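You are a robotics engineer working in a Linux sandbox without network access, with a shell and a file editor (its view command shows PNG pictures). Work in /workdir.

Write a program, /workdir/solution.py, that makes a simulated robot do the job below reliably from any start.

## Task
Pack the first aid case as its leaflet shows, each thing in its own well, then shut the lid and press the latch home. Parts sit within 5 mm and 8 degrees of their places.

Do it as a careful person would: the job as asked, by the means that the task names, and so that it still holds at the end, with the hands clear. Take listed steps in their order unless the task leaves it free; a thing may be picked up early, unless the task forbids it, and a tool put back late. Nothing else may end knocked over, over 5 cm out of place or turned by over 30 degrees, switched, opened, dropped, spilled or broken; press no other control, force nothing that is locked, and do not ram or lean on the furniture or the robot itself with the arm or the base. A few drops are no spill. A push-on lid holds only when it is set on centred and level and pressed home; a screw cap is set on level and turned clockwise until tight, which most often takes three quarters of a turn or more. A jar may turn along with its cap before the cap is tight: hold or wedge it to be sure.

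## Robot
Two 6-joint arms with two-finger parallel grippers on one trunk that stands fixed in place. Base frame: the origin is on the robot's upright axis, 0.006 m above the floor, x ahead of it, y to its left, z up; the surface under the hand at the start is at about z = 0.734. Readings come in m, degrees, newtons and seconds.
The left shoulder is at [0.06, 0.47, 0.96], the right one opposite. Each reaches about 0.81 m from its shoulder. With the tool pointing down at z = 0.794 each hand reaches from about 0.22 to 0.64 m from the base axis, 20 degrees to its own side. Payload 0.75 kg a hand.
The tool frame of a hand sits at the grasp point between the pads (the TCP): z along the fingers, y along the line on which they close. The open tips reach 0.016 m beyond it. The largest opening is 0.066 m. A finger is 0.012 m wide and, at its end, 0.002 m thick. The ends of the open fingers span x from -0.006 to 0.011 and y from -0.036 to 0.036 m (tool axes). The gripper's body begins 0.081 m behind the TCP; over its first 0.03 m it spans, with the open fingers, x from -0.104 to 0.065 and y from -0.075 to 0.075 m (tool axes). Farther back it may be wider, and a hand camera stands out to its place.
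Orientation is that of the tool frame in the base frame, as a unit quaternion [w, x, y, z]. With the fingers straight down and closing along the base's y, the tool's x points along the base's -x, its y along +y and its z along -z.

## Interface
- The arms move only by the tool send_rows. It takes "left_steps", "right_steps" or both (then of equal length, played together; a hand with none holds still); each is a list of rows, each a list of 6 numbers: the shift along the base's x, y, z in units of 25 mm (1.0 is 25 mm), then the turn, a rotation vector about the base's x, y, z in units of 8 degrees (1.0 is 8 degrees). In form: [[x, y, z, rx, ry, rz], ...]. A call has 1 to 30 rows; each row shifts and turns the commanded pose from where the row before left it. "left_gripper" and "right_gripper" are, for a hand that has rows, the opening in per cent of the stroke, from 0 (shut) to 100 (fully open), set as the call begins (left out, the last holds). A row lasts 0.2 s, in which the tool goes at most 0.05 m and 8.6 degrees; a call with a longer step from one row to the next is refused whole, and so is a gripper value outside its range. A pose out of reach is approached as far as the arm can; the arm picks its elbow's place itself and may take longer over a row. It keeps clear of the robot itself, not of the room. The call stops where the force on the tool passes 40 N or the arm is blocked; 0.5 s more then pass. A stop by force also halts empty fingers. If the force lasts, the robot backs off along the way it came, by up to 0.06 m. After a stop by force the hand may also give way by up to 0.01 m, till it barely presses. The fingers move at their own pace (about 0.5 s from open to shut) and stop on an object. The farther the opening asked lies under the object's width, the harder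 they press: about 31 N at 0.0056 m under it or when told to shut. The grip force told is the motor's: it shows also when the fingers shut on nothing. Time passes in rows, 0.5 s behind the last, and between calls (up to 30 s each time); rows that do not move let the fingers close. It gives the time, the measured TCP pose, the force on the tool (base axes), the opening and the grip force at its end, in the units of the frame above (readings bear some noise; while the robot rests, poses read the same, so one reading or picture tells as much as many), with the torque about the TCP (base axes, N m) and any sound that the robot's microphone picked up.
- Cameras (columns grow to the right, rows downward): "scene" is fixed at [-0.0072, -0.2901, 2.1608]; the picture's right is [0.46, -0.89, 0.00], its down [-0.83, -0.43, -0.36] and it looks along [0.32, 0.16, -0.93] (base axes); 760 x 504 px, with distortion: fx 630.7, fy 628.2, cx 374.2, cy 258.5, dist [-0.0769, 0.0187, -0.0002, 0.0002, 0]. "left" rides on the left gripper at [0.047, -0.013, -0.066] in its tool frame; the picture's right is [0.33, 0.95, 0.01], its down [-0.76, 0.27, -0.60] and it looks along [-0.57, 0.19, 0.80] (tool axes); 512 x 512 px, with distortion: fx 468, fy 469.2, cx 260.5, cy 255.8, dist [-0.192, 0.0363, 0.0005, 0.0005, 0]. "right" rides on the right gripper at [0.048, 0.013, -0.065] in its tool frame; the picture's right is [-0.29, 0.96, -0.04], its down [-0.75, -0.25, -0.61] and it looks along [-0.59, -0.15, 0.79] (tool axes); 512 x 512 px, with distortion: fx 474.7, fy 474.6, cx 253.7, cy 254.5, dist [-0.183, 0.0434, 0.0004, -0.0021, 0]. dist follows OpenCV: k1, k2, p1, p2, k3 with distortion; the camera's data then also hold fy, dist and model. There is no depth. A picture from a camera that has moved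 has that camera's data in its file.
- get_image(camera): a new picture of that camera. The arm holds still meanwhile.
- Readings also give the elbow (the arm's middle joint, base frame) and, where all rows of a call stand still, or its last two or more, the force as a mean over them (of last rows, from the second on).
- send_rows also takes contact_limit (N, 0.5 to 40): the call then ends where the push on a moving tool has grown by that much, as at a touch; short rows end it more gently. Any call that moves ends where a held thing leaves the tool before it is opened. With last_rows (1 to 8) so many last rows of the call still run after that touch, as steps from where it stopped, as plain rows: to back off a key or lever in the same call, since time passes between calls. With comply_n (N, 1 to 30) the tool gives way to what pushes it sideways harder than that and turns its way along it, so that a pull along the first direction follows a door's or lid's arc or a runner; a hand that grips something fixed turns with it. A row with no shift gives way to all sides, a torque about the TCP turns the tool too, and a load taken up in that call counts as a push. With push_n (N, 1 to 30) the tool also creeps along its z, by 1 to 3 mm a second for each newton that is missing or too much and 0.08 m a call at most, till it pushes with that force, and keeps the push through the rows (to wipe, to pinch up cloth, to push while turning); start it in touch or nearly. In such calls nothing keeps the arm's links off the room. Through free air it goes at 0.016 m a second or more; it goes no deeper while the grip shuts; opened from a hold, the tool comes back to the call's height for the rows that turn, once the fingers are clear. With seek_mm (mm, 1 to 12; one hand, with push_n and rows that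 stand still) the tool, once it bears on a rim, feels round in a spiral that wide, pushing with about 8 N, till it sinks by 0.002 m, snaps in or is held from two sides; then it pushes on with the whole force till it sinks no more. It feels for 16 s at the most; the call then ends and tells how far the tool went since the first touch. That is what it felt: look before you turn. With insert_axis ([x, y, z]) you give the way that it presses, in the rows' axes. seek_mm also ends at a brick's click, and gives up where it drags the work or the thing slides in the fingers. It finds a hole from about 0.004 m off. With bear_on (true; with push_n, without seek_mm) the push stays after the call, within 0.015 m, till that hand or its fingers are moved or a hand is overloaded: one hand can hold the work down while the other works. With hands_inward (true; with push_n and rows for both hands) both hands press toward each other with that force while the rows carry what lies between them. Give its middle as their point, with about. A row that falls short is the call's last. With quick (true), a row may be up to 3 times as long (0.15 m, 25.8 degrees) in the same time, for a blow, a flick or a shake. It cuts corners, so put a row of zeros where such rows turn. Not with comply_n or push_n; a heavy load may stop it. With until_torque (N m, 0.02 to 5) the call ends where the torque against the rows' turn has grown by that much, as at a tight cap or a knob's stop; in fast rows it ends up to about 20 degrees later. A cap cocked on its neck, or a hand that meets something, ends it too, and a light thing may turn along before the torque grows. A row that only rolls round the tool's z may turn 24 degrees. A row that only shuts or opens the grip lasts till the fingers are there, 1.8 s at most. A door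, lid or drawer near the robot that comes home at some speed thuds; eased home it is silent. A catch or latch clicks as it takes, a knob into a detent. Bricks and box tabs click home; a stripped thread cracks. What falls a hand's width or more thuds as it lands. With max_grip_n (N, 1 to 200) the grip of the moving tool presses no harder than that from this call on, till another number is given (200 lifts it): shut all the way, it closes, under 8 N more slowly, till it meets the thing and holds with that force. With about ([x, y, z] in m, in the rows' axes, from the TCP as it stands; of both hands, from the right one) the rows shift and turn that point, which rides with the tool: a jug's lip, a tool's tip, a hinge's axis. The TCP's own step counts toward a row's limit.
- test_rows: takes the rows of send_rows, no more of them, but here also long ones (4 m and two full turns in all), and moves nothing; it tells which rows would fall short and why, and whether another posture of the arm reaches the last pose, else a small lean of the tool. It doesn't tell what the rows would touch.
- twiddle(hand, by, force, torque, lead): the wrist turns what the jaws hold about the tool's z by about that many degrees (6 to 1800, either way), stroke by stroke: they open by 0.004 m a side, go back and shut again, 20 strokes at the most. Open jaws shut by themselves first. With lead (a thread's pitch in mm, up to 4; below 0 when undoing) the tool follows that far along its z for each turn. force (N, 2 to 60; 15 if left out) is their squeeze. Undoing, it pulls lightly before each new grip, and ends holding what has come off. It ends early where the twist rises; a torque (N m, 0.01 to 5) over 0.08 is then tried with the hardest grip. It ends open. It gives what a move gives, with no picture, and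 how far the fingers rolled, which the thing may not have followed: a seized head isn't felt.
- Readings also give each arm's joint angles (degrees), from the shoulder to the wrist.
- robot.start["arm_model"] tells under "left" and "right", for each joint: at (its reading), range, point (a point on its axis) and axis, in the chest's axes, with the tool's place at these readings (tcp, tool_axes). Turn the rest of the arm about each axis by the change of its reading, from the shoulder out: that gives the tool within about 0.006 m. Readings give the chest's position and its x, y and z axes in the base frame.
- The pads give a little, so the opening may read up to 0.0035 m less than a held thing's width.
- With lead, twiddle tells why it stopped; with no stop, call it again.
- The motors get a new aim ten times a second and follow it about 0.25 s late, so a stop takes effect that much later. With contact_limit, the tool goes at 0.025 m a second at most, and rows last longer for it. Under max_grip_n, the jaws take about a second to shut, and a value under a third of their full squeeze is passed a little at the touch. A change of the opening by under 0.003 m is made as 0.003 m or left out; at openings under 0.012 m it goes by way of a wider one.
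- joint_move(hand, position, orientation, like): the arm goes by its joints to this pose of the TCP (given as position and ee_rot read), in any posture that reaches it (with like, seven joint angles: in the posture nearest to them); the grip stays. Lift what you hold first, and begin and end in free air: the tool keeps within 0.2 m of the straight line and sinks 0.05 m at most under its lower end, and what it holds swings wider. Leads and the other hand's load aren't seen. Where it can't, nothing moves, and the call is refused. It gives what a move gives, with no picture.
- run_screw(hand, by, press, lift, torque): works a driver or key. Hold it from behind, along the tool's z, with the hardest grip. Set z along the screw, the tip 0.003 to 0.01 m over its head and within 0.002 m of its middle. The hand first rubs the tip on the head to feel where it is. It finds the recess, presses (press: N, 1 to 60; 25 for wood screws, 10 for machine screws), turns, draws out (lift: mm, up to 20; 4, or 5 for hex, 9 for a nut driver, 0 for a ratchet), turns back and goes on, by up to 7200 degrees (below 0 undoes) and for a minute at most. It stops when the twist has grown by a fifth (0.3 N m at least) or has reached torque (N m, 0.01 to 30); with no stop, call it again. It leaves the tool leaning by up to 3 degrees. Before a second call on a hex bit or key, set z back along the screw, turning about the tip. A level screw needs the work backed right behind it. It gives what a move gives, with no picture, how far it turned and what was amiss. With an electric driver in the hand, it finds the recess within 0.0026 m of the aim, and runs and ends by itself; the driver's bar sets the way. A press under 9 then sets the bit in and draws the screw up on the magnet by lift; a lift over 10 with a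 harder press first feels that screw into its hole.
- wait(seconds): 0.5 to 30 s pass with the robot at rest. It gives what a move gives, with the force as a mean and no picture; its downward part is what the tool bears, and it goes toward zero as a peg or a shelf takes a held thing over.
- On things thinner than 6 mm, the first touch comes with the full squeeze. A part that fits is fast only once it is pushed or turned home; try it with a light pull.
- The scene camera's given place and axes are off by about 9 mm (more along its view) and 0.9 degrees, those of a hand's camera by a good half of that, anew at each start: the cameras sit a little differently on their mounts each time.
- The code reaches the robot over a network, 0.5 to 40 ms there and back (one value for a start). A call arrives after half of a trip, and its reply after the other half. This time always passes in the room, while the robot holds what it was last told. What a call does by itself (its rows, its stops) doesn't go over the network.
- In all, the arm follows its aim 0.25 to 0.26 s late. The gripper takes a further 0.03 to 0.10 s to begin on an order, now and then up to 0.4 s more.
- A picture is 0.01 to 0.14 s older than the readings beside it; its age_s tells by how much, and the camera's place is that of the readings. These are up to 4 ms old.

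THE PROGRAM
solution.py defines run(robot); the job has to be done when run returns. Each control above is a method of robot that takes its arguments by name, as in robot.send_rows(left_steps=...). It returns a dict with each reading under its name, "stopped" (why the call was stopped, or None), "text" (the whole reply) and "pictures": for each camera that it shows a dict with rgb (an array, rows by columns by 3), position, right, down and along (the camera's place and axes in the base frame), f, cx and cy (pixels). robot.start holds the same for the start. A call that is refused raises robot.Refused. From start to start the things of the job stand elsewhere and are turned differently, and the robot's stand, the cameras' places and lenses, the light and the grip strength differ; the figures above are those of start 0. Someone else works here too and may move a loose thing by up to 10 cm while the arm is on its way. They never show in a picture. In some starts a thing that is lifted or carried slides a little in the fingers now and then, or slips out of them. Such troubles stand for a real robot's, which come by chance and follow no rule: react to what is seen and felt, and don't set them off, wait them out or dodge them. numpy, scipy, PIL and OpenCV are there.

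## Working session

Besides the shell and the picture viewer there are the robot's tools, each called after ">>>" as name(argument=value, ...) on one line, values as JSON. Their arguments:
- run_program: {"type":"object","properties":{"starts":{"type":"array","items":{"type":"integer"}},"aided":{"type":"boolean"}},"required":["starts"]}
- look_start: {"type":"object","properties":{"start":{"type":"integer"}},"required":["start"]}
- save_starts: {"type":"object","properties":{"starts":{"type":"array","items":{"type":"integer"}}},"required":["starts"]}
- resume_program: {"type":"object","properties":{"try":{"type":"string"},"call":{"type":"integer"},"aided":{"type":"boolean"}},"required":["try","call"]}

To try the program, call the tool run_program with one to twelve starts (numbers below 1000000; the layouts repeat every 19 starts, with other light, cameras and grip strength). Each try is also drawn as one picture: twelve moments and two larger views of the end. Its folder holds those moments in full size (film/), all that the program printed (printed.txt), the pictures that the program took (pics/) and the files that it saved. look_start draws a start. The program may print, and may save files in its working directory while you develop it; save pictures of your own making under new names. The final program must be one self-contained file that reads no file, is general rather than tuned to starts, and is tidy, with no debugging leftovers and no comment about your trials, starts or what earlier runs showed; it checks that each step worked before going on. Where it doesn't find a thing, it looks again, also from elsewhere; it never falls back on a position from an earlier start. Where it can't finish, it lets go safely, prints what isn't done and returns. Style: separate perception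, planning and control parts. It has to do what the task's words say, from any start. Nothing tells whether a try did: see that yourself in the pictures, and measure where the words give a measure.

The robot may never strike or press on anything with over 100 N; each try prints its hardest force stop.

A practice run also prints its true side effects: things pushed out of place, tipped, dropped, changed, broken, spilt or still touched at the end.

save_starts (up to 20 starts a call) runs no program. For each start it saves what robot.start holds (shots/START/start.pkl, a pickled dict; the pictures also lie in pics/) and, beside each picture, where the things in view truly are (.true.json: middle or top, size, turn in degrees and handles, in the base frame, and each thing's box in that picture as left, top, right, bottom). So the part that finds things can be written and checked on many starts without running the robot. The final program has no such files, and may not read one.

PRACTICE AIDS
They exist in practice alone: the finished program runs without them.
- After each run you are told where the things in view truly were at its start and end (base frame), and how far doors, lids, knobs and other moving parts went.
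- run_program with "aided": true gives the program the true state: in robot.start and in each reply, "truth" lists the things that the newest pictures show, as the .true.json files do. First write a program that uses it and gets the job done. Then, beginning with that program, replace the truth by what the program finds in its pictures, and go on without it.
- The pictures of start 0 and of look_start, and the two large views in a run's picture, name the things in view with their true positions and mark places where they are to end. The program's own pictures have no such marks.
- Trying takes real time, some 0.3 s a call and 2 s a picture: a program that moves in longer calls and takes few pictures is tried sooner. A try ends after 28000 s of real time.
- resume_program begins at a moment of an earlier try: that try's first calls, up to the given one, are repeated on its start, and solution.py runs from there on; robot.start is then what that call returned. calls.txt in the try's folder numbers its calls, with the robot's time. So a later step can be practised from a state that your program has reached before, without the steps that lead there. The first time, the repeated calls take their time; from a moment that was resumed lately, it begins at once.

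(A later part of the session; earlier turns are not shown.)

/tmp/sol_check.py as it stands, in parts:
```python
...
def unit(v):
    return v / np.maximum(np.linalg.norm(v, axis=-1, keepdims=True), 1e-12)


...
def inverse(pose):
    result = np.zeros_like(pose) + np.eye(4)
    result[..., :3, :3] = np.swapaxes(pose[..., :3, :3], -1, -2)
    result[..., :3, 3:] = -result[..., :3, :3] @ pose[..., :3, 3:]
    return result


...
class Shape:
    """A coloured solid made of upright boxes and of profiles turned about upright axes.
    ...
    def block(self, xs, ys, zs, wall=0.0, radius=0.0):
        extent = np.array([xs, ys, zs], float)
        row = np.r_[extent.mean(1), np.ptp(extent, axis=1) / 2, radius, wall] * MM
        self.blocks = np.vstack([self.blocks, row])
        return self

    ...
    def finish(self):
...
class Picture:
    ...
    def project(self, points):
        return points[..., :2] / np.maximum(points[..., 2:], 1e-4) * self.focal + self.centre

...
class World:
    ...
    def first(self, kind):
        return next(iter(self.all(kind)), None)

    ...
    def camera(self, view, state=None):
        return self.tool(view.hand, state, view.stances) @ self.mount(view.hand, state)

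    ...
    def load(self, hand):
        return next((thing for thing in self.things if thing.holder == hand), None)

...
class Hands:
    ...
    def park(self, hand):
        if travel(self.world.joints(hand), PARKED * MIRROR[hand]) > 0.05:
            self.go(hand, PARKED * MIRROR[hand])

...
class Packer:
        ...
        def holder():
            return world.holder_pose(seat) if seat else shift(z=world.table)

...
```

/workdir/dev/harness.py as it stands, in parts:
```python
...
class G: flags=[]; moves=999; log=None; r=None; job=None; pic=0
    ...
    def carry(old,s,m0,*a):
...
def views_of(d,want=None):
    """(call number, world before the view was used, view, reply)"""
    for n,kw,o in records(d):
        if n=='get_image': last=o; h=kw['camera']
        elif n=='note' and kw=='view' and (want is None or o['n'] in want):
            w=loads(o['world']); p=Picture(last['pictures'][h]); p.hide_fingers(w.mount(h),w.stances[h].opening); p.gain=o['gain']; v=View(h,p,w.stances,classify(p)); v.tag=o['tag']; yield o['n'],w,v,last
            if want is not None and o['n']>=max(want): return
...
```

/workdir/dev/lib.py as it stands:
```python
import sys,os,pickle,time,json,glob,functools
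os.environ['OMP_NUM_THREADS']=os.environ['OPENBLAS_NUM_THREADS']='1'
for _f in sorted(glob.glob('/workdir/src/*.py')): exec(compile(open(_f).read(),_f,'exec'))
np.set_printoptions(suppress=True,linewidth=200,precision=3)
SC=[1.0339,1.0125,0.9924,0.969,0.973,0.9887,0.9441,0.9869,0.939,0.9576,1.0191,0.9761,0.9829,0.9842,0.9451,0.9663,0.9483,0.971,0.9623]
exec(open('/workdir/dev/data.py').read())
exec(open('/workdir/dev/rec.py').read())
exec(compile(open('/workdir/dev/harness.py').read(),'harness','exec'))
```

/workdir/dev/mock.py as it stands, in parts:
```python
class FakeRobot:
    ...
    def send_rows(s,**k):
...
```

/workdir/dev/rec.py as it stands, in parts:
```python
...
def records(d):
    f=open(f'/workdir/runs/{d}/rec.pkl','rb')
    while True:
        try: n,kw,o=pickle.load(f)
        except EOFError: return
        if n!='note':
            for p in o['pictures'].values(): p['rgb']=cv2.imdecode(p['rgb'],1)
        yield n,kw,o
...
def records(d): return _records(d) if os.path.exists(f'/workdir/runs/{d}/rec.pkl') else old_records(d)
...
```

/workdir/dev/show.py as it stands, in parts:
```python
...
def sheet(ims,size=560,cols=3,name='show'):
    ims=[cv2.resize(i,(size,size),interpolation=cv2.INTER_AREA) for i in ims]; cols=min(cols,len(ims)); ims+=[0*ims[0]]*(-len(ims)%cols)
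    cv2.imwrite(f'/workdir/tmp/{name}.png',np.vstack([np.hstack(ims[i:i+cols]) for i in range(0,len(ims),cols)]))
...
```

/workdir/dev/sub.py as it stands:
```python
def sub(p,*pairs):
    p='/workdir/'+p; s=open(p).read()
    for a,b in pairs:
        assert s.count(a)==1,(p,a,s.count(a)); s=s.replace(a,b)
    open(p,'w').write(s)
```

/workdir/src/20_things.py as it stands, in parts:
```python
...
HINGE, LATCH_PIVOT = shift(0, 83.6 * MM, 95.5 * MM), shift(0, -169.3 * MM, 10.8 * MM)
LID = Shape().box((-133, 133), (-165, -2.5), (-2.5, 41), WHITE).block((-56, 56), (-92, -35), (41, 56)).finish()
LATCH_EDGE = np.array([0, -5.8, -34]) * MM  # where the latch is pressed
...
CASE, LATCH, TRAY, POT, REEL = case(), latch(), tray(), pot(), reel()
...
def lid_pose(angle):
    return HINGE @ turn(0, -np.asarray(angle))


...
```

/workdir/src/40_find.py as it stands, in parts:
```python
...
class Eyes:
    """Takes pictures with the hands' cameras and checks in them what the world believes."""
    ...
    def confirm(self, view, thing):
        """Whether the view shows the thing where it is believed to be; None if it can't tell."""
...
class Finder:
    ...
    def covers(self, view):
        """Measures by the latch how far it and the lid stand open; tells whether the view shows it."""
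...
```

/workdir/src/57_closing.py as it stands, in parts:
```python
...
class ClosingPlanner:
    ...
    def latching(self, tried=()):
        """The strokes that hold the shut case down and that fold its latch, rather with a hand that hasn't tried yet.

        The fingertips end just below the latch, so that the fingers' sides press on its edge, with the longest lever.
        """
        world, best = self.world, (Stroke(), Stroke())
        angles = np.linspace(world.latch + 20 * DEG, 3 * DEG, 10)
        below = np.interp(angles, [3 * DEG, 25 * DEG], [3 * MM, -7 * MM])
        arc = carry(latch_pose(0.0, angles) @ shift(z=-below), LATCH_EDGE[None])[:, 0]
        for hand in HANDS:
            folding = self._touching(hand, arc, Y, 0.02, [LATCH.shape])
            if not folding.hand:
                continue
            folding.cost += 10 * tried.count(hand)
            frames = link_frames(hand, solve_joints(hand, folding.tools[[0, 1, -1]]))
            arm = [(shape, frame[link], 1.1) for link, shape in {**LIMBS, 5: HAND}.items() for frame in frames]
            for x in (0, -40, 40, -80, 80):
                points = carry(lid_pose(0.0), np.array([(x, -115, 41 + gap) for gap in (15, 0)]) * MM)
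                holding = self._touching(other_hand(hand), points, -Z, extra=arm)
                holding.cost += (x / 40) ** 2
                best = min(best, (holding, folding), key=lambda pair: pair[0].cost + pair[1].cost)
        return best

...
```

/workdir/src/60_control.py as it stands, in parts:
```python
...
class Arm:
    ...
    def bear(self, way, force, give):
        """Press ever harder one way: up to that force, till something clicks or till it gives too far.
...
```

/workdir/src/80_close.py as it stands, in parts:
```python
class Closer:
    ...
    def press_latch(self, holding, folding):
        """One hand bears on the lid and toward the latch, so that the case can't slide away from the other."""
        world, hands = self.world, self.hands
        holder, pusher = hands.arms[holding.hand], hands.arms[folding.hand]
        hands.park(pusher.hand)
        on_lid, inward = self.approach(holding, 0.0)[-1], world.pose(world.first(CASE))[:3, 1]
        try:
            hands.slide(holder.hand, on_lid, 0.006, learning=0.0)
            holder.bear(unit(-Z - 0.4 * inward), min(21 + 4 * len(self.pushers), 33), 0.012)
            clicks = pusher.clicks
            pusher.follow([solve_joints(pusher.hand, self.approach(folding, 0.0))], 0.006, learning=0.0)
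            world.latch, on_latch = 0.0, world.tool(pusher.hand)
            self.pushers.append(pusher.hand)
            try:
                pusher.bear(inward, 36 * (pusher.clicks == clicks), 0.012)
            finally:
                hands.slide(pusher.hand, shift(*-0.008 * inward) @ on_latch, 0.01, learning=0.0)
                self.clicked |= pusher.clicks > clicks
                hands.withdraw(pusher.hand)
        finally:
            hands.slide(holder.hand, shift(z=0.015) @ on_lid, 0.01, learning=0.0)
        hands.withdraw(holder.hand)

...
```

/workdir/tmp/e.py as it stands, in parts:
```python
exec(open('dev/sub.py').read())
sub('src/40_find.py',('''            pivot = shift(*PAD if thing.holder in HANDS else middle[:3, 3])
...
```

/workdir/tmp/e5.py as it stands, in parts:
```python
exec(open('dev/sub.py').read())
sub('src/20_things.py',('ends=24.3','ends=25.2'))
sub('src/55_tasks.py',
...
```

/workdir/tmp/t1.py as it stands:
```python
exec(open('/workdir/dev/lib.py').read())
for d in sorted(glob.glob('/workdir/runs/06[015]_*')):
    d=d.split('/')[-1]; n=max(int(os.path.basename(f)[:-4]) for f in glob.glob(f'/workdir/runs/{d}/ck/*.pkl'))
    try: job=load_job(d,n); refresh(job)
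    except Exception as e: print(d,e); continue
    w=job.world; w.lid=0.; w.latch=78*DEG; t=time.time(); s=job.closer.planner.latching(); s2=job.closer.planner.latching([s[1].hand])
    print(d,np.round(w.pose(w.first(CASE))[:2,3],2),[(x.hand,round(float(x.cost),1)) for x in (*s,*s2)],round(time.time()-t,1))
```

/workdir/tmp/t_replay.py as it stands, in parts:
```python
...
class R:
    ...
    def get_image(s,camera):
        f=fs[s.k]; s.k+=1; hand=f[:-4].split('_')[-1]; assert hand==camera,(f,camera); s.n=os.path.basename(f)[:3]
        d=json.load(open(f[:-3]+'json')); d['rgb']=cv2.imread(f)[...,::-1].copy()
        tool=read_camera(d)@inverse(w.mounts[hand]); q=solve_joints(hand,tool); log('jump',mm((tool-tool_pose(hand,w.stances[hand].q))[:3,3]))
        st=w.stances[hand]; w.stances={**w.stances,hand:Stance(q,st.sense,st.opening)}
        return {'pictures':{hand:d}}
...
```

>>> resume_program(try="080_start7618", call=607)

```text
start 7618: the program crashed; ended at 1768 s after 47 calls; force stops 0; side effects: none; picture: runs/086_start7618/film.png
truly, at the start (base frame, m): first aid case middle [0.466, -0.052, 0.778], turned -89.0 degrees; white dressing carton middle [0.613, -0.419, 0.749], turned -4.0 degrees; purple lozenge carton middle [0.555, 0.37, 0.756], turned 92.0 degrees; yellow plaster carton middle [0.571, 0.299, 0.769], turned -42.0 degrees; small saline bottle middle [0.603, 0.1, 0.789], turned 48.0 degrees; small antiseptic bottle middle [0.606, 0.171, 0.789], turned 26.0 degrees; red balm pot middle [0.395, -0.308, 0.754], turned -22.0 degrees; long crepe bandage middle [0.479, 0.178, 0.746]; long crepe bandage middle [0.294, 0.239, 0.746]; long crepe bandage middle [0.353, 0.167, 0.746]; lift out tray middle [0.474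, -0.49, 0.745], turned 120.0 degrees; short crepe bandage middle [0.601, -0.231, 0.744]; plaster tape reel middle [0.28, 0.311, 0.745], turned 113.0 degrees; plaster tape reel middle [0.605, -0.167, 0.745], turned 110.0 degrees; green latch middle [0.616, -0.048, 0.99], turned to 70.0 degrees (shut 0.0, open 80.0); case lid middle [0.602, -0.049, 0.895], turned to 110.0 degrees (shut 0.0, open 110.0)
truly, at the end (base frame, m): first aid case middle [0.423, -0.063, 0.778], turned -104.0 degrees; white dressing carton middle [0.443, 0.023, 0.754], turned 76.0 degrees; purple lozenge carton middle [0.46, -0.035, 0.761], turned 75.0 degrees; yellow plaster carton middle [0.408, -0.115, 0.774], turned -103.0 degrees; small saline bottle middle [0.436, -0.168, 0.794], turned 51.0 degrees; small antiseptic bottle middle [0.361, -0.151, 0.794], turned 34.0 degrees; red balm pot middle [0.397, -0.02, 0.759], turned -151.0 degrees; long crepe bandage middle [0.466, -0.09, 0.784]; long crepe bandage middle [0.369, -0.066, 0.784]; long crepe bandage middle [0.419, -0.078, 0.784]; lift out tray middle [0.438, 0.003, 0.808], turned -104.0 degrees; short crepe bandage middle [0.427, -0.034, 0.809]; plaster tape reel middle [0.479, 0.012, 0.811], turned -45.0 degrees; plaster tape reel middle [0.408, 0.03, 0.811], turned 10.0 degrees; green case handle middle [0.444, -0.069, 0.87], turned to -0.0 degrees (shut 0.0, open 90.0); case lid middle [0.421, -0.062, 0.855], turned to -0.0 degrees (shut 0.0, open 110.0)
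truly, parts that move: green latch turns from 0 (shut) to 80 (open) degrees: 70 at the start, 4.7 to 78.3 on the way, 7 at the end; case lid turns from 0 (shut) to 110 (open) degrees: 110 at the start, -0 to 110 on the way, -0 at the end; green case handle turns from 0 (shut) to 90 (open) degrees: -0 at the start, -0 to -0 on the way, -0 at the end
Traceback (most recent call last):
  File "solution.py", line 4, in run
    job.closer.inspect(); log('covers',dg([w.lid,w.latch])); s=job.closer.planner.latching(['right']*3); log([(x.hand,x.cost) for x in s]); job.closer.press_latch(*s); job.closer.inspect(); log('covers',dg([w.lid,w.latch]),job.closer.clicked); checkpoint(); print(G.r.n)
                                                                                                                                                                        ~~~~~~~~~~~~~~~~~~^^
  File "/workdir/src/80_close.py", line 26, in inspect
    raise lost(case)
<run_path>.Setback: the first aid case is not where it should be
```

```bash
cd /workdir && grep -v "latch sc " runs/086_start7618/log.txt; cat > tmp/t3.py <<'E'
exec(open('/workdir/dev/lib.py').read())
d,k,a,b=sys.argv[1],*map(int,sys.argv[2:5])
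for n,kw,o in records(d):
    if n in('note','start'): continue
    k+=1
    if a<=k<=b and n=='send_rows': print(k,o['left_force'],o['right_force'], o['left_position'],o['right_position'],'CLICK'*('click' in o['text']))
E
python3 tmp/t3.py 086_start7618 607 620 638
```

```text
[609] PIC r inspect
[609]    case sc 0.32 col 0.71 sh 0.86 n 600 sur 1.2
[609] covers 0.6 77.2
[609] [('right', np.float64(2.756441341976939)), ('left', np.float64(1.3655272571169554))]
[610]  grip r 0.0 -> 0.0 8.9 
[611]  move r approach by 30.3 36.3 -9.3 miss -1.2 -2.1 0.0 | -0.0 -0.0 0.2 F [-12. -10.  -2.] w 0.0  
[612] PIC r press_latch approach
[612]    case sc 0.46 col 0.66 sh 0.22 n 600 sur 0.9
[613]  move r approach by 1.9 2.6 -31.3 miss -0.7 0.5 2.8 | 0.2 -0.1 0.1 F [3. 2. 6.] w 0.0  
[614]  move r press_latch by 0.7 -0.5 -17.1 miss 0.8 -0.9 1.5 | 0.2 -0.1 -0.0 F [2. 2. 5.] w 0.0  
[615]  move r bear by -0.2 0.1 -0.8 miss 0.3 -0.2 -0.9 | -0.0 -0.1 0.0 F [-10. -10.   3.] w 0.0  
[616]  move r bear by -0.4 0.2 0.5 miss 0.4 -0.2 -0.5 | 0.1 -0.2 -0.2 F [-7. -9.  6.] w 0.0  
[617]  move r bear by -0.5 0.3 0.1 miss 0.5 -0.2 -0.1 | -0.0 -0.2 -0.2 F [ -8. -11.   8.] w 0.0  
[618]  move r bear by -0.6 0.2 -0.3 miss 0.8 -0.1 0.2 | -0.1 -0.2 0.1 F [ -4. -10.  12.] w 0.0  
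[619]  move r bear by -0.9 0.2 -0.6 miss 0.8 -0.2 0.7 | 0.1 -0.4 -0.0 F [-2. -7. 13.] w 0.0  
[620]  move r bear by -0.9 0.2 -1.1 miss 1.0 -0.2 1.1 | 0.2 -0.5 -0.1 F [ -4. -11.  15.] w 0.0  
[621]  grip l 0.0 -> 0.0 6.4 
[623]  move l approach by -19.3 -469.4 -299.7 miss -0.4 -0.0 0.4 | 0.1 -0.1 0.0 F [-4. 14.  2.] w 0.0  
[624] PIC l press_latch approach
[624]    case sc 0.19 col 0.71 sh 0.36 n 302 sur 2.0
[625]  move l approach by 2.3 0.5 -28.6 miss 0.3 1.2 -0.3 | -0.1 0.0 0.0 F [-0. -3.  5.] w 0.0  
[626]  move l run by 17.2 -0.5 -43.5 miss -0.7 -0.3 -0.4 | 0.1 -0.1 -0.1 F [-3. 12.  3.] w 0.0  
[627]  move l bear by 0.9 0.1 -0.0 miss 0.8 1.1 -1.4 | -0.0 0.3 0.3 F [ -3. -16.  -6.] w 0.0  
[628]  move l bear by -0.3 -1.1 1.4 miss 0.7 1.1 -1.8 | -0.1 0.4 0.3 F [-4. -8. -8.] w 0.0  
[629]  move l bear by -0.2 -1.0 1.8 miss 0.4 1.1 -1.8 | -0.1 0.3 0.6 F [ -7. -12.  -9.] w 0.0  
[630]  move l bear by -0.0 -1.0 1.8 miss 0.2 1.1 -2.0 | 0.3 0.1 0.1 F [ -8. -19.  -8.] w 0.0  
[631]  move l bear by 0.2 -1.1 2.0 miss -0.1 1.1 -2.1 | 0.2 0.4 0.2 F [-12. -18.  -8.] w 0.0  
[632]  move l bear by 0.6 -1.1 2.0 miss -0.0 1.2 -2.1 | 0.2 0.3 0.2 F [-15. -20.  -7.] w 0.0  
[633]  move l bear by 0.5 -1.2 2.1 miss -0.4 1.4 -2.1 | 0.1 0.3 0.2 F [-16. -18.  -8.] w 0.0  
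[634]  move l bear by 0.8 -1.3 2.1 miss -0.7 1.4 -2.1 | 0.4 0.2 -0.0 F [-23.   3.  -9.] w 0.0  
[635]  move l bear by 1.2 -1.4 2.1 miss 31.9 17.7 -1.3 | 0.7 -0.1 3.9 F [-9. -7. -4.] w 0.0  
[636]  move l press_latch by -44.3 -18.5 1.4 miss 0.5 1.4 -1.1 | 0.1 -0.0 0.4 F [-2.  9.  4.] w 0.0  
[637]  move l withdraw by -10.0 -0.0 17.3 miss 0.0 -0.9 1.2 | -0.1 -0.0 -0.1 F [  3. -13.  -6.] w 0.0  
[638]  move r press_latch by -2.4 -0.4 15.3 miss -0.1 0.8 -1.9 | -0.0 0.6 -0.0 F [12. 12. -3.] w 0.0  
[639]  move r withdraw by 0.0 0.0 20.0 miss -0.1 -0.6 -3.2 | -0.2 0.1 0.0 F [-2. -1. -9.] w 0.0  
[642]  grip r 66.0 -> 65.5 0.0 
[644] PIC r inspect
[644]    case sc 0.04 col 0.55 sh 0.83 n 600 sur 1.1
[646]  grip l 66.0 -> 66.1 0.2 
[648] PIC l inspect
[648]    case sc 0.04 col 0.58 sh 0.91 n 600 sur 2.0
[651] PIC r inspect
[651]    case sc 0.04 col 0.58 sh 0.97 n 600 sur 0.9
[654] PIC l inspect
[654]    case sc 0.06 col 0.53 sh 1.00 n 600 sur 1.7
620 [6.2, -2.8, 6.6] [-3.5, -10.7, 15.2] [0.3021, 0.4198, 1.1877] [0.3618, -0.1016, 0.8751] 
621 [7.2, -2.8, 6.3] [-4.5, -11.2, 13.7] [0.3015, 0.4195, 1.188] [0.3617, -0.1016, 0.8751] 
622 [-3.5, 13.2, 1.2] [-4.1, -11.1, 14.5] [0.2614, -0.0638, 0.8961] [0.3617, -0.1015, 0.8751] 
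623 [-3.7, 14.3, 1.6] [-4.4, -11.2, 13.8] [0.2625, -0.0666, 0.8929] [0.3616, -0.1015, 0.8751] 
625 [-0.2, -3.4, 4.8] [-4.7, -11.1, 14.5] [0.2644, -0.0653, 0.8635] [0.3616, -0.1015, 0.8751] 
626 [-3.0, 12.3, 3.1] [-4.3, -11.3, 14.2] [0.2799, -0.0669, 0.8191] [0.3616, -0.1015, 0.8751] 
627 [-2.7, -15.7, -6.5] [-4.3, -10.7, 13.5] [0.2815, -0.0656, 0.8175] [0.3616, -0.1015, 0.8751] 
628 [-4.3, -7.5, -7.9] [-4.7, -11.5, 14.1] [0.2818, -0.0656, 0.817] [0.3616, -0.1015, 0.8751] 
629 [-6.7, -12.5, -9.4] [-3.5, -11.5, 14.4] [0.282, -0.0656, 0.817] [0.3617, -0.1014, 0.875] 
630 [-8.4, -18.9, -7.5] [-2.8, -8.7, 13.8] [0.2822, -0.0655, 0.8168] [0.3617, -0.1014, 0.875] 
631 [-11.8, -17.9, -8.1] [-2.9, -11.1, 14.1] [0.2823, -0.0654, 0.8167] [0.3618, -0.1014, 0.875] 
632 [-14.6, -19.9, -6.8] [-3.2, -8.7, 13.9] [0.2828, -0.0653, 0.8166] [0.3618, -0.1014, 0.875] 
633 [-16.2, -17.7, -8.0] [-1.4, -8.6, 13.6] [0.2828, -0.0651, 0.8165] [0.3619, -0.1013, 0.875] 
634 [-23.2, 2.9, -8.9] [-1.3, -8.6, 14.3] [0.2829, -0.065, 0.8165] [0.3619, -0.1013, 0.875] 
635 [-8.8, -7.3, -4.1] [3.1, -3.2, 13.2] [0.3168, -0.0495, 0.8174] [0.3636, -0.1002, 0.875] 
636 [-2.4, 9.1, 3.7] [4.1, -3.7, 14.5] [0.2724, -0.0657, 0.818] [0.3635, -0.1002, 0.8749] 
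637 [3.2, -13.4, -5.6] [2.7, -4.8, 13.4] [0.2628, -0.0662, 0.8367] [0.3634, -0.1002, 0.8749] 
638 [3.6, -12.8, -5.5] [11.6, 11.9, -3.1] [0.2625, -0.0662, 0.8367] [0.3609, -0.0999, 0.888] 
```

```bash
cd /workdir && cat > tmp/e1.py <<'E'
exec(open('dev/sub.py').read())
sub('src/80_close.py',("holder.bear(unit(-Z - 0.4 * inward), min(21 + 4 * len(self.pushers), 33), 0.012)","holder.bear(unit(-Z - 0.45 * inward), 36, 0.012)"))
sub('src/57_closing.py',("for x in (0, -40, 40, -80, 80):\n                points = carry(lid_pose(0.0), np.array([(x, -115, 41 + gap)","for x, y in ((0, -115), (0, -16), (-20, -110), (20, -110), (-45, -115), (45, -115), (-80, -115), (80, -115)):\n                points = carry(lid_pose(0.0), np.array([(x, y, 41 + gap)"),
("holding.cost += (x / 40) ** 2","holding.cost += abs(x) / 10  # off the latch's line, the case would pivot"))
E
python3 tmp/e1.py; sed -i 's/round(float(x.cost),1))/round(float(x.cost),1),*np.round((inverse(w.pose(w.first(CASE)))@x.tools[-1]@shift(*TIP))[:2,3]*1e3).astype(int).tolist())/' tmp/t1.py; python3 tmp/t1.py
```

```text
060_start3811 [0.36 0.04] [('left', 1.1, 2, 68), ('right', 1.1, -2, -95), ('right', 1.7, -4, 67), ('left', 1.0, 1, -95)] 3.2
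060_start3812 [ 0.35 -0.17] [('right', 0.8, 0, 66), ('left', 2.4, 1, -96), ('left', 7.8, -43, -30), ('right', 1.4, 0, -96)] 2.9
060_start3813 [ 0.42 -0.07] [('right', 0.9, 0, 66), ('left', 0.4, -2, -93), ('right', 0.8, 0, 66), ('left', 10.4, 3, -93)] 1.8
060_start3814 [ 0.4  -0.05] [('right', 0.9, 0, 64), ('left', 0.4, -2, -90), ('right', 0.9, 0, 64), ('left', 10.4, 2, -91)] 1.3
060_start3815 [ 0.38 -0.03] [('right', 1.3, -2, 69), ('left', 1.0, 2, -94), ('left', 1.7, 4, 64), ('right', 1.0, -2, -94)] 2.9
060_start3816 [0.4  0.01] [('left', 0.9, 0, 64), ('right', 0.4, 3, -90), ('left', 0.9, 0, 64), ('right', 10.4, 2, -91)] 1.2
060_start3818 [ 0.39 -0.05] [('right', 1.2, 0, 65), ('left', 1.3, 1, -94), ('left', 2.3, 4, 64), ('right', 1.1, -1, -94)] 3.0
061_start3804 [0.45 0.03] [('left', 0.9, 0, 65), ('right', 0.3, 2, -93), ('left', 0.9, 0, 66), ('right', 10.3, -2, -93)] 1.2
061_start3805 [ 0.45 -0.06] [('left', 2.1, 3, 69), ('right', 0.7, 4, -94), ('right', 1.6, -4, -30), ('left', 3.2, 2, -97)] 2.6
061_start3808 [ 0.44 -0.02] [('left', 1.3, 0, 63), ('right', 0.5, -3, -89), ('left', 1.3, 3, 63), ('right', 10.5, -2, -90)] 1.2
061_start3809 [ 0.4  -0.25] [('right', 0.8, 0, 65), ('left', 8.0, 2, -93), ('left', 11.6, -73, -29), ('right', 0.9, -1, -93)] 2.4
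061_start3812 [ 0.37 -0.17] [('right', 0.9, 1, 67), ('left', 2.5, 1, -96), ('left', 3.5, 1, -34), ('right', 2.2, 1, -96)] 2.9
061_start3815 [ 0.4  -0.05] [('right', 1.2, 0, 66), ('left', 0.8, -2, -94), ('left', 2.9, 2, 68), ('right', 0.8, -1, -94)] 3.0
061_start3816 [0.4  0.03] [('left', 0.9, 0, 64), ('right', 0.4, 2, -91), ('left', 0.9, 0, 64), ('right', 10.4, 2, -90)] 1.4
065_start5700 [0.43 0.06] [('right', 1.5, -1, 69), ('left', 0.4, 3, -98), ('right', 1.5, -2, 66), ('left', 10.4, -2, -98)] 1.2
065_start5701 [ 0.4  -0.06] [('right', 1.1, 0, 69), ('left', 0.8, 0, -98), ('left', 3.7, 3, 70), ('right', 0.8, -2, -98)] 2.9
065_start5702 [ 0.37 -0.08] [('right', 1.0, -3, 67), ('left', 1.0, 2, -96), ('left', 2.8, 1, 69), ('right', 0.8, -2, -96)] 3.3
065_start5703 [ 0.38 -0.04] [('right', 0.9, 0, 64), ('left', 0.4, 3, -92), ('right', 0.8, -1, 65), ('left', 10.4, 3, -92)] 1.4
065_start5706 [ 0.39 -0.06] [('right', 1.1, -3, 64), ('left', 1.2, 3, -91), ('left', 2.7, 1, 67), ('right', 1.1, 0, -92)] 3.0
065_start5707 [ 0.38 -0.04] [('right', 0.9, 0, 66), ('left', 0.4, 3, -94), ('right', 0.8, 0, 66), ('left', 10.4, 2, -92)] 1.4
065_start5718 [ 0.43 -0.05] [('left', 1.8, 4, -31), ('right', 0.5, -3, -91), ('right', 1.6, -4, 66), ('left', 0.8, -2, -91)] 2.8
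```

>>> resume_program(try="080_start7618", call=607)

```text
start 7618: the program crashed; ended at 1700 s after 19 calls; force stops 1, the hardest at 40 N; side effects: none; picture: runs/087_start7618/film.png
truly, at the start (base frame, m): first aid case middle [0.466, -0.052, 0.778], turned -89.0 degrees; white dressing carton middle [0.613, -0.419, 0.749], turned -4.0 degrees; purple lozenge carton middle [0.555, 0.37, 0.756], turned 92.0 degrees; yellow plaster carton middle [0.571, 0.299, 0.769], turned -42.0 degrees; small saline bottle middle [0.603, 0.1, 0.789], turned 48.0 degrees; small antiseptic bottle middle [0.606, 0.171, 0.789], turned 26.0 degrees; red balm pot middle [0.395, -0.308, 0.754], turned -22.0 degrees; long crepe bandage middle [0.479, 0.178, 0.746]; long crepe bandage middle [0.294, 0.239, 0.746]; long crepe bandage middle [0.353, 0.167, 0.746]; lift out tray middle [0.474, -0.49, 0.745], turned 120.0 degrees; short crepe bandage middle [0.601, -0.231, 0.744]; plaster tape reel middle [0.28, 0.311, 0.745], turned 113.0 degrees; plaster tape reel middle [0.605, -0.167, 0.745], turned 110.0 degrees; green latch middle [0.616, -0.048, 0.99], turned to 70.0 degrees (shut 0.0, open 80.0); case lid middle [0.602, -0.049, 0.895], turned to 110.0 degrees (shut 0.0, open 110.0)
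truly, at the end (base frame, m): first aid case middle [0.392, -0.054, 0.778], turned -88.0 degrees; yellow plaster carton middle [0.39, -0.109, 0.774], turned -88.0 degrees; small saline bottle middle [0.43, -0.151, 0.794], turned 68.0 degrees; small antiseptic bottle middle [0.355, -0.155, 0.794], turned 51.0 degrees; red balm pot middle [0.354, -0.021, 0.759], turned -136.0 degrees; long crepe bandage middle [0.439, -0.068, 0.784]; long crepe bandage middle [0.34, -0.071, 0.784]; long crepe bandage middle [0.391, -0.07, 0.784]; lift out tray middle [0.387, 0.014, 0.808], turned -88.0 degrees; short crepe bandage middle [0.387, -0.025, 0.809]; plaster tape reel middle [0.423, 0.033, 0.811], turned -29.0 degrees; plaster tape reel middle [0.351, 0.031, 0.811], turned 26.0 degrees; green case handle middle [0.413, -0.055, 0.87], turned to -0.0 degrees (shut 0.0, open 90.0); case lid middle [0.389, -0.054, 0.855], turned to -0.0 degrees (shut 0.0, open 110.0); green latch middle [0.295, -0.057, 0.838], turned to 78.3 degrees (shut 0.0, open 80.0)
truly, parts that move: green latch turns from 0 (shut) to 80 (open) degrees: 70 at the start, 70 to 78.3 on the way, 78.3 at the end; case lid turns from 0 (shut) to 110 (open) degrees: 110 at the start, -0 to 110 on the way, -0 at the end; green case handle turns from 0 (shut) to 90 (open) degrees: -0 at the start, -0 to -0 on the way, -0 at the end
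Traceback (most recent call last):
  File "solution.py", line 4, in run
    job.closer.inspect(); log('covers',dg([w.lid,w.latch])); s=job.closer.planner.latching(['right']*3); log([(x.hand,x.cost) for x in s]); job.closer.press_latch(*s); job.closer.inspect(); log('covers',dg([w.lid,w.latch]),job.closer.clicked); checkpoint(); print(G.r.n)
                                                                                                                                            ~~~~~~~~~~~~~~~~~~~~~~^^^^
  File "/workdir/src/80_close.py", line 59, in press_latch
    holder.bear(unit(-Z - 0.45 * inward), 36, 0.012)
    ~~~~~~~~~~~^^^^^^^^^^^^^^^^^^^^^^^^^^^^^^^^^^^^^
  File "/workdir/src/60_control.py", line 126, in bear
    self.follow([solve_joints(hand, tips @ to_pose(push * step) @ shift(*-TIP))[None]], learning=0.0, push=push * way)
    ~~~~~~~~~~~^^^^^^^^^^^^^^^^^^^^^^^^^^^^^^^^^^^^^^^^^^^^^^^^^^^^^^^^^^^^^^^^^^^^^^^^^^^^^^^^^^^^^^^^^^^^^^^^^^^^^^^
  File "harness", line 25, in <lambda>
  File "harness", line 45, in _
  File "/workdir/src/60_control.py", line 77, in follow
    self._send(self._limit([self.command] + rows), **options)
    ~~~~~~~~~~^^^^^^^^^^^^^^^^^^^^^^^^^^^^^^^^^^^^^^^^^^^^^^^
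  File "/workdir/src/60_control.py", line 55, in _send
    raise Setback(self.reply["stopped"])
<run_path>.Setback: stopped in row 4 (right hand): the force on the tool passed its limit at 40 N (the readings are from after the stop); the commanded pose is now the measured one
```

```bash
cd /workdir && grep -v " sc " runs/087_start7618/log.txt
```

```text
[609] PIC r inspect
[609] covers 0.6 77.2
[609] [('right', np.float64(1.269369061570318)), ('left', np.float64(1.366170406670169))]
[610]  grip r 0.0 -> 0.0 8.9 
[611]  move r approach by 122.1 79.2 -8.8 miss -1.2 -1.0 1.9 | 0.3 -0.1 0.2 F [-17. -17.  -5.] w 0.0  
[612] PIC r press_latch approach
[613]  move r approach by 1.2 1.0 -31.9 miss -0.1 -0.8 3.0 | 0.1 -0.2 -0.1 F [4. 3. 6.] w 0.0  
[614]  move r press_latch by 0.1 0.8 -17.4 miss -1.2 -0.6 -0.8 | -0.3 0.1 0.2 F [-5. -6.  3.] w 0.0  
[615]  move r bear by -0.3 0.1 -0.8 miss 0.5 0.2 0.8 | 0.1 -0.2 -0.2 F [-14. -17.   3.] w 0.0  
[616]  move r bear by -0.7 -0.1 -1.2 miss 0.6 0.0 1.2 | 0.3 -0.4 -0.2 F [ -8. -14.   6.] w 0.0  
[617]  move r bear by -0.7 0.0 -1.6 miss 0.8 0.1 1.5 | 0.1 -0.3 -0.1 F [-11. -16.   7.] w 0.0  
[618]  move r bear by -0.9 -0.1 -1.9 miss 1.0 0.1 1.9 | 0.1 -0.4 -0.1 F [ -8. -15.   9.] w 0.0  
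[619]  move r bear by -1.1 -0.0 -2.3 miss 1.2 0.2 2.3 | 0.1 -0.4 0.1 F [ -9. -16.  11.] w 0.0  
[620]  move r bear by -1.3 -0.1 -2.7 miss 1.3 0.0 2.8 | 0.2 -0.5 0.1 F [ -5. -14.  13.] w 0.0  
[621]  move r bear by -1.4 0.0 -3.2 miss 1.4 -0.0 3.1 | 0.2 -0.6 -0.1 F [  1. -10.  15.] w 0.0  
[622]  move r bear by -1.5 0.1 -3.5 miss 1.5 -0.0 3.5 | 0.3 -0.6 0.1 F [ -0. -12.  16.] w 0.0  
[623]  move r bear by -1.6 0.1 -3.9 miss 0.8 0.2 4.0 | 0.2 -0.5 -0.0 F [  1. -10.  18.] w 0.0  
[624]  move r bear by -0.9 -0.1 -4.4 miss 0.8 0.4 4.4 | -0.1 -0.2 0.1 F [ -3. -17.  18.] w 0.0  
[625]  move r bear by -0.9 -0.3 -4.8 miss 1.0 0.9 4.9 | 0.3 -0.5 0.2 F [7. 8. 4.] w 0.0 stopped in row 4 (right hand): the force on the tool passed its limit at 40 N (the readings are from after the stop); the commanded pose is now the measured one 
[626]  move r press_latch by 1.7 -1.0 15.7 miss -0.4 -0.4 0.2 | -0.2 -0.1 0.1 F [18. 19.  0.] w 0.0  
```

```bash
cd /workdir && cat > tmp/e1.py <<'E'
exec(open('dev/sub.py').read())
sub('src/80_close.py',("            holder.bear(unit(-Z - 0.45 * inward), 36, 0.012)\n","            holder.bear(unit(-Z - 0.3 * inward), (21, 30, 36)[len(self.pushers) % 3], 0.012)\n"),
("            self.pushers.append(pusher.hand)\n",""),
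("        hands.park(pusher.hand)\n","        self.pushers.append(pusher.hand)\n        hands.park(pusher.hand)\n"))
sub('src/57_closing.py',("((0, -115), (0, -16), (-20, -110), (20, -110),","((0, -110), (0, -80), (-20, -100), (20, -100),"))
sub('src/20_things.py',("LID = Shape().box((-133, 133), (-165, -2.5), (-2.5, 41), WHITE).block((-56, 56), (-92, -35), (41, 56)).finish()",
"""LID = (Shape().box((-133, 133), (-165, -2.5), (-2.5, 41), WHITE).block((-56, 56), (-54, -35), (41, 56))
       .block((-56, -36), (-92, -35), (41, 56)).block((36, 56), (-92, -35), (41, 56)).finish())"""))
E
python3 tmp/e1.py; python3 tmp/t1.py; cat > tmp/t2.py <<'E'
exec(open('/workdir/dev/show.py').read().split("if __name__")[0])
ims=[]
for n,w,v,o in views_of('080_start7618',[648,651]):
    Eyes(None,w).confirm(v,w.first(CASE)); w.lid=0.
    im=np.ascontiguousarray(v.picture.raw[...,::-1].astype(np.uint8)); T=inverse(w.camera(v))@w.covers()[0][1]
    for b in LID.blocks[1:]:
        c=b[:3]+b[3:]*np.array([(-1,-1,0),(1,-1,0),(1,1,0),(-1,1,0)]); cv2.polylines(im,[v.picture.project(carry(T,c*w.scale)).astype(int)],True,(0,0,255))
    ims.append(im)
sheet(ims,512)
E
python3 tmp/t2.py
```

```text
060_start3811 [0.36 0.04] [('left', 1.6, 4, 2), ('right', 1.1, -2, -95), ('right', 2.2, -3, 1), ('left', 1.0, 1, -95)] 3.0
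060_start3812 [ 0.35 -0.17] [('right', 1.2, -3, 1), ('left', 2.4, 1, -96), ('left', 7.8, -43, -30), ('right', 1.4, 0, -96)] 2.7
060_start3813 [ 0.42 -0.07] [('right', 1.0, 0, 4), ('left', 0.4, -2, -93), ('right', 1.0, 0, 4), ('left', 10.4, 3, -93)] 1.8
060_start3814 [ 0.4  -0.05] [('right', 1.0, 0, 4), ('left', 0.4, -2, -90), ('right', 1.0, 0, 3), ('left', 10.4, 2, -91)] 1.3
060_start3815 [ 0.38 -0.03] [('right', 1.8, 0, 2), ('left', 1.0, 2, -94), ('left', 2.1, 2, 0), ('right', 1.0, -2, -94)] 2.9
060_start3816 [0.4  0.01] [('left', 1.2, 2, 3), ('right', 0.4, 3, -90), ('left', 1.1, 1, 3), ('right', 10.4, 2, -91)] 1.2
060_start3818 [ 0.39 -0.05] [('right', 2.2, -2, 4), ('left', 1.3, 1, -94), ('left', 2.7, 3, 1), ('right', 1.1, -1, -94)] 3.0
061_start3804 [0.45 0.03] [('left', 1.2, 3, 2), ('right', 0.3, 2, -93), ('left', 1.3, 0, 0), ('right', 10.3, -2, -93)] 1.2
061_start3805 [ 0.45 -0.06] [('left', 2.1, 4, -28), ('right', 0.7, 4, -94), ('right', 1.7, 0, 6), ('left', 3.2, 2, -97)] 2.5
061_start3808 [ 0.44 -0.02] [('left', 1.6, 4, 3), ('right', 0.5, -3, -89), ('left', 1.5, 1, 3), ('right', 10.5, -2, -90)] 1.2
061_start3809 [ 0.4  -0.25] [('right', 0.9, 1, 4), ('left', 8.0, 2, -93), ('left', 11.6, -73, -29), ('right', 0.9, -1, -93)] 2.6
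061_start3812 [ 0.37 -0.17] [('right', 1.4, 2, 1), ('left', 2.5, 1, -96), ('left', 3.2, 2, -29), ('right', 2.2, 1, -96)] 3.0
061_start3815 [ 0.4  -0.05] [('right', 1.2, -3, 1), ('left', 0.8, -2, -94), ('left', 3.1, 4, 1), ('right', 0.8, -1, -94)] 3.0
061_start3816 [0.4  0.03] [('left', 1.0, 1, 4), ('right', 0.4, 2, -91), ('left', 1.0, 0, 3), ('right', 10.4, 2, -90)] 1.4
065_start5700 [0.43 0.06] [('right', 1.9, -3, 1), ('left', 0.4, 3, -98), ('right', 1.9, -4, 2), ('left', 10.4, -2, -98)] 1.2
065_start5701 [ 0.4  -0.06] [('right', 1.1, -2, 2), ('left', 0.8, 0, -98), ('left', 2.7, 4, 2), ('right', 0.8, -2, -98)] 2.9
065_start5702 [ 0.37 -0.08] [('right', 1.3, -1, 3), ('left', 1.0, 2, -96), ('left', 3.3, 4, 3), ('right', 0.8, -2, -96)] 3.1
065_start5703 [ 0.38 -0.04] [('right', 1.0, 0, 2), ('left', 0.4, 3, -92), ('right', 0.9, 0, 4), ('left', 10.4, 3, -92)] 1.4
065_start5706 [ 0.39 -0.06] [('right', 1.1, -4, 2), ('left', 1.2, 3, -91), ('left', 6.1, 3, 5), ('right', 1.1, 0, -92)] 3.0
065_start5707 [ 0.38 -0.04] [('right', 1.0, 0, 3), ('left', 0.4, 3, -94), ('right', 1.0, -1, 4), ('left', 10.4, 2, -92)] 1.4
065_start5718 [ 0.43 -0.05] [('left', 1.8, 4, -26), ('right', 0.5, -3, -91), ('right', 1.4, -3, -27), ('left', 0.8, -2, -91)] 2.8Traceback (most recent call last):
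  File "/workdir/tmp/t2.py", line 7, in <module>
    c=b[:3]+b[3:]*np.array([(-1,-1,0),(1,-1,0),(1,1,0),(-1,1,0)]); cv2.polylines(im,[v.picture.project(carry(T,c*w.scale)).astype(int)],True,(0,0,255))
            ~~~~~^~~~~~~~~~~~~~~~~~~~~~~~~~~~~~~~~~~~~~~~~~~~~~~~
ValueError: operands could not be broadcast together with shapes (5,) (4,3) 
```

View /workdir/tmp/show.png

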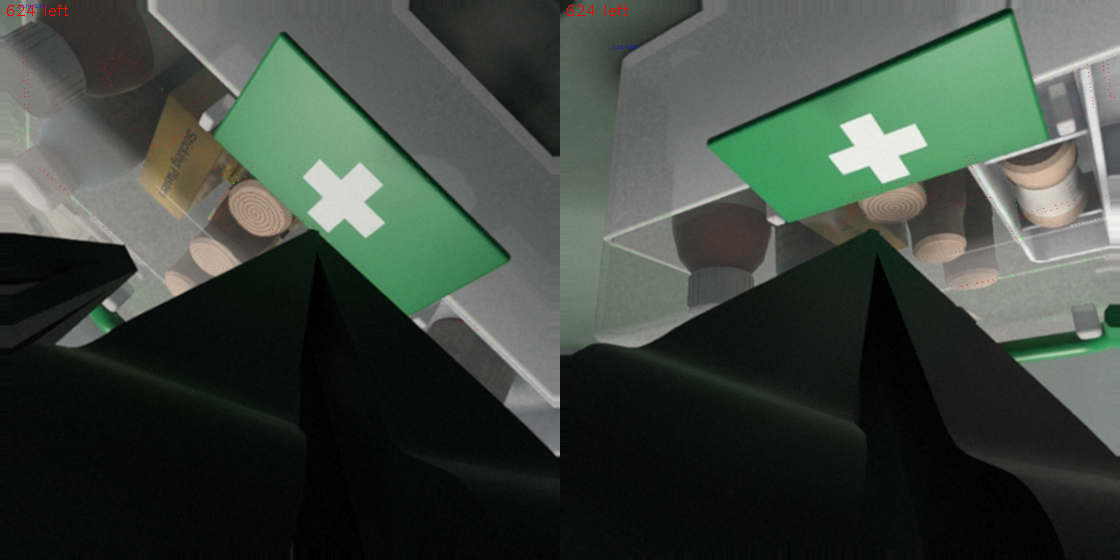

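>>> resume_program(try="080_start7618", call=607)

```text
start 7618: the program ran to its end; ended at 1746 s after 42 calls; force stops 0; side effects: none; picture: runs/088_start7618/film.png
truly, at the start (base frame, m): first aid case middle [0.466, -0.052, 0.778], turned -89.0 degrees; white dressing carton middle [0.613, -0.419, 0.749], turned -4.0 degrees; purple lozenge carton middle [0.555, 0.37, 0.756], turned 92.0 degrees; yellow plaster carton middle [0.571, 0.299, 0.769], turned -42.0 degrees; small saline bottle middle [0.603, 0.1, 0.789], turned 48.0 degrees; small antiseptic bottle middle [0.606, 0.171, 0.789], turned 26.0 degrees; red balm pot middle [0.395, -0.308, 0.754], turned -22.0 degrees; long crepe bandage middle [0.479, 0.178, 0.746]; long crepe bandage middle [0.294, 0.239, 0.746]; long crepe bandage middle [0.353, 0.167, 0.746]; lift out tray middle [0.474, -0.49, 0.745], turned 120.0 degrees; short crepe bandage middle [0.601, -0.231, 0.744]; plaster tape reel middle [0.28, 0.311, 0.745], turned 113.0 degrees; plaster tape reel middle [0.605, -0.167, 0.745], turned 110.0 degrees; green latch middle [0.616, -0.048, 0.99], turned to 70.0 degrees (shut 0.0, open 80.0); case lid middle [0.602, -0.049, 0.895], turned to 110.0 degrees (shut 0.0, open 110.0)
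truly, at the end (base frame, m): first aid case middle [0.392, -0.054, 0.778], turned -88.0 degrees; white dressing carton middle [0.387, 0.035, 0.754], turned 92.0 degrees; purple lozenge carton middle [0.42, -0.019, 0.761], turned 92.0 degrees; yellow plaster carton middle [0.39, -0.109, 0.774], turned -88.0 degrees; small saline bottle middle [0.43, -0.151, 0.794], turned 68.0 degrees; small antiseptic bottle middle [0.356, -0.155, 0.794], turned 51.0 degrees; red balm pot middle [0.355, -0.021, 0.759], turned -136.0 degrees; long crepe bandage middle [0.44, -0.068, 0.784]; long crepe bandage middle [0.34, -0.071, 0.784]; long crepe bandage middle [0.391, -0.07, 0.784]; lift out tray middle [0.388, 0.014, 0.808], turned -88.0 degrees; short crepe bandage middle [0.388, -0.025, 0.809]; plaster tape reel middle [0.424, 0.033, 0.811], turned -29.0 degrees; plaster tape reel middle [0.352, 0.031, 0.811], turned 26.0 degrees; green latch middle [0.306, -0.057, 0.823], turned to -0.0 degrees (shut 0.0, open 80.0); case lid middle [0.389, -0.054, 0.855], turned to -0.0 degrees (shut 0.0, open 110.0)
truly, parts that move: green latch turns from 0 (shut) to 80 (open) degrees: 70 at the start, -0 to 78.3 on the way, -0 at the end; case lid turns from 0 (shut) to 110 (open) degrees: 110 at the start, -0 to 110 on the way, -0 at the end; green case handle turns from 0 (shut) to 90 (open) degrees: -0 at the start, -0 to -0 on the way, -0 at the end
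649
```

```bash
cd /workdir && grep -v " sc " runs/088_start7618/log.txt | sed -n 3,40p; sed -i 's/c=b\[:3\]+b\[3:\]/c=b[:3]+b[3:6]/' tmp/t2.py; python3 tmp/t2.py
```

```text
[609] [('right', np.float64(1.7979249946791036)), ('left', np.float64(1.366170406670169))]
[610]  grip r 0.0 -> 0.0 8.9 
[611]  move r approach by 64.2 76.5 -9.7 miss -0.6 -1.7 1.8 | 0.3 -0.2 0.1 F [-16. -14.  -4.] w 0.0  
[612] PIC r press_latch approach
[613]  move r approach by 1.9 2.7 -32.6 miss -2.1 -0.6 -0.3 | -0.2 0.3 -0.1 F [-10. -10.  -0.] w 0.0  
[614]  move r press_latch by 2.1 0.6 -14.0 miss 1.4 -0.2 3.1 | 0.1 -0.1 -0.2 F [2. 2. 5.] w 0.0  
[615]  move r bear by -0.2 0.1 -0.8 miss -0.4 -0.7 -2.3 | -0.4 0.2 0.1 F [-14. -15.   1.] w 0.0  
[616]  move r bear by 0.3 0.8 1.9 miss -1.5 -0.2 -1.2 | -0.5 0.0 0.4 F [-6. -5. -6.] w 0.0  
[617]  move r bear by 1.4 0.2 0.8 miss -1.8 -0.0 -1.5 | -0.3 0.3 0.5 F [-16. -16.   7.] w 0.0  
[618]  move r bear by 1.7 0.1 1.1 miss -1.5 0.3 -0.8 | -0.5 -0.0 0.3 F [-2. -3. -1.] w 0.0  
[619]  move r bear by 1.4 -0.3 0.3 miss -2.0 1.4 -0.8 | -0.3 -0.0 0.5 F [-14. -14.  10.] w 0.0  
[620]  move r bear by 2.0 -1.3 0.4 miss -2.0 1.3 -0.3 | -0.3 -0.1 0.6 F [-11. -11.   7.] w 0.0  
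[621]  move r bear by 1.9 -1.3 -0.1 miss -1.8 1.3 0.1 | -0.1 -0.2 0.4 F [-10. -13.  13.] w 0.0  
[622]  move r bear by 1.7 -1.3 -0.5 miss -1.7 1.3 0.5 | -0.1 -0.0 0.5 F [-10. -14.  16.] w 0.0  
[623]  move r bear by 1.6 -1.2 -0.9 miss -1.6 1.2 0.9 | -0.0 -0.1 0.5 F [ -6. -10.  15.] w 0.0  
[624]  grip l 0.0 -> 0.0 6.4 
[626]  move l approach by -19.3 -469.5 -299.7 miss -0.0 1.9 0.5 | 0.0 0.0 0.2 F [-2. 13.  1.] w 0.0  
[627] PIC l press_latch approach
[628]  move l approach by 1.9 -1.3 -28.6 miss 0.1 1.0 -0.2 | 0.0 -0.1 0.2 F [-0. -4.  5.] w 0.0  
[629]  move l run by 17.4 -0.3 -43.6 miss -1.1 -0.2 -1.1 | 0.2 -0.0 0.0 F [-4. 12.  4.] w 0.0  
[630]  move l bear by 0.9 0.1 -0.0 miss 1.8 1.4 -0.9 | -0.0 0.3 0.0 F [ -1. -19.  -7.] w 0.0  
[631]  move l bear by -1.4 -1.3 0.9 miss 1.5 1.4 -0.9 | 0.0 0.4 0.4 F [-9. 12. -2.] w 0.0  
[632]  move l bear by -1.1 -1.3 0.9 miss 1.8 1.6 -1.1 | 0.1 0.3 0.1 F [ -5. -15.  -7.] w 0.0  
[633]  move l bear by -1.4 -1.6 1.1 miss 1.9 1.5 -1.6 | -0.2 0.6 0.7 F [-10. -11.  -5.] w 0.0  
[634]  move l bear by -1.4 -1.4 1.6 miss 1.5 1.6 -1.7 | -0.1 0.5 0.1 F [-11. -11.  -7.] w 0.0  
[635]  move l bear by -1.1 -1.6 1.7 miss 1.8 1.6 -1.2 | -0.5 0.7 1.1 F [-17.  -6.  -5.] w 0.0  
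[636]  move l bear by -1.3 -1.6 1.2 miss 1.5 1.8 -1.8 | -0.2 0.6 0.4 F [-18. -12.  -5.] w 0.0  
[637]  move l bear by -1.1 -1.7 1.8 miss 1.1 1.7 -1.8 | -0.0 0.5 0.5 F [-22.   1.  -6.] w 0.0  
[638]  move l bear by -0.6 -1.7 1.8 miss 0.4 1.7 -1.9 | 0.2 0.6 0.6 F [-24. -12.  -6.] w 0.0  
[639]  move l bear by 0.0 -1.7 1.9 miss 0.4 1.8 -1.9 | 0.3 0.4 0.5 F [-22. -15.  -9.] w 0.0  
[640]  move l bear by 0.0 -1.8 1.9 miss 0.4 2.2 -2.0 | 0.3 -0.0 0.1 F [-24. -20.  -8.] w 0.0  
[641]  move l press_latch by -13.8 -3.1 2.1 miss -0.4 -0.5 -1.7 | -0.3 0.1 -0.4 F [-2. 15.  2.] w 0.0  
[642]  move l withdraw by -6.2 0.0 29.3 miss 0.3 -1.5 2.4 | -0.3 0.2 -0.3 F [ 1. -4. -6.] w 0.0  
[643]  move r press_latch by 1.8 -1.5 15.2 miss 1.8 0.2 0.4 | -0.1 -0.0 -0.1 F [16. 15. -1.] w 0.0  
[644]  move r withdraw by 0.0 0.0 20.0 miss 0.6 -0.1 -0.2 | -0.0 -0.2 -0.0 F [-2. -0. -8.] w 0.0  
[647]  grip r 66.0 -> 65.5 0.0 
[649] PIC r inspect
[649] covers 0.0 0.0 True
```

View /workdir/tmp/show.png

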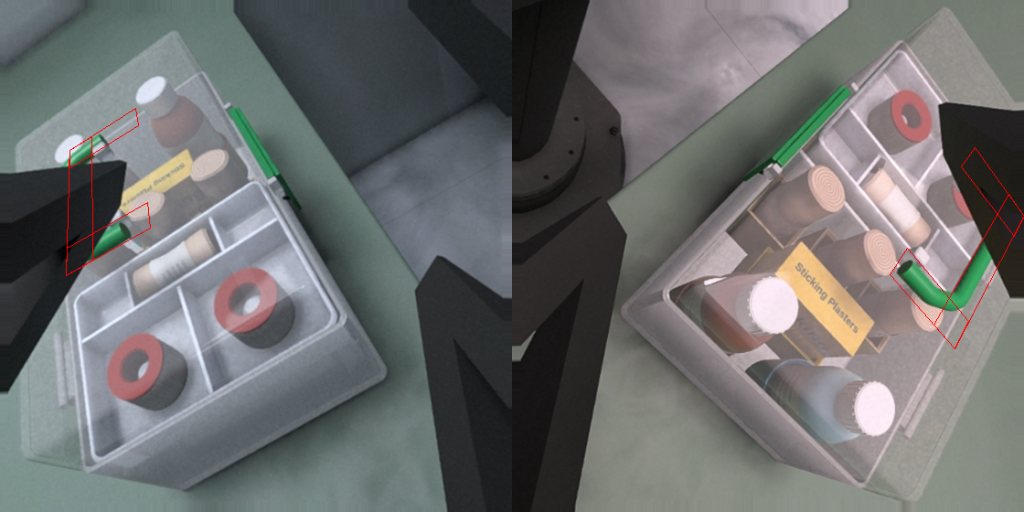

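```bash
cd /workdir && cat > tmp/t3.py <<'E'
exec(open('/workdir/dev/lib.py').read())
k=607; out={}
for n,kw,o in records('088_start7618'):
    if n in('note','start'): continue
    k+=1; out[k]=(n,kw)
    if 'click' in o['text']: print('click',k)
    if k in(640,641): print(k,n,np.round(kw['left_steps'],3),o['left_force'])
pickle.dump(out,open('/workdir/tmp/rows088.pkl','wb'))
E
python3 tmp/t3.py; cp solution.py tmp/stub_latch.py
cat > solution.py <<'E'
import pickle,numpy as np
def run(robot):
    R=pickle.load(open('/workdir/tmp/rows088.pkl','rb'))
    def show(k,r):
        p=robot.get_image(camera='left'); l=[x for x in p['truth'] if 'latch' in x['name']][0]
        print(k,r['left_force'],r['left_position'],l['now'],'CLICK'*('click' in r['text']),'click2'*('click' in p['text']),r['stopped'] or '')
    for k in range(630,641):
        r=robot.send_rows(**R[k][1]); show(k,r)
    for row in R[641][1]['left_steps'][:4]: show(641,robot.send_rows(left_steps=[row]))
E
```

```text
640 send_rows [[ 0.231  0.184 -0.062  0.035  0.027  0.13 ]
 [-0.001 -0.023  0.026 -0.013 -0.017 -0.025]
 [-0.002 -0.031  0.035 -0.017 -0.022 -0.034]
 [ 0.001 -0.014  0.017 -0.008 -0.011 -0.016]] [-23.7, -20.1, -7.6]
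click 641
641 send_rows [[-1.295 -0.524 -0.488  0.064  0.154 -0.349]
 [-1.295 -0.524 -0.488  0.064  0.154 -0.349]
 [-0.076 -0.017  0.016  0.014  0.004  0.014]
 [-0.161 -0.002 -0.11   0.069  0.018  0.03 ]
 [-0.154 -0.032  0.028  0.029  0.009  0.028]
 [-0.103 -0.02   0.018  0.02   0.006  0.018]
 [-0.052 -0.01   0.009  0.013  0.002  0.005]] [-1.7, 14.6, 2.5]
```

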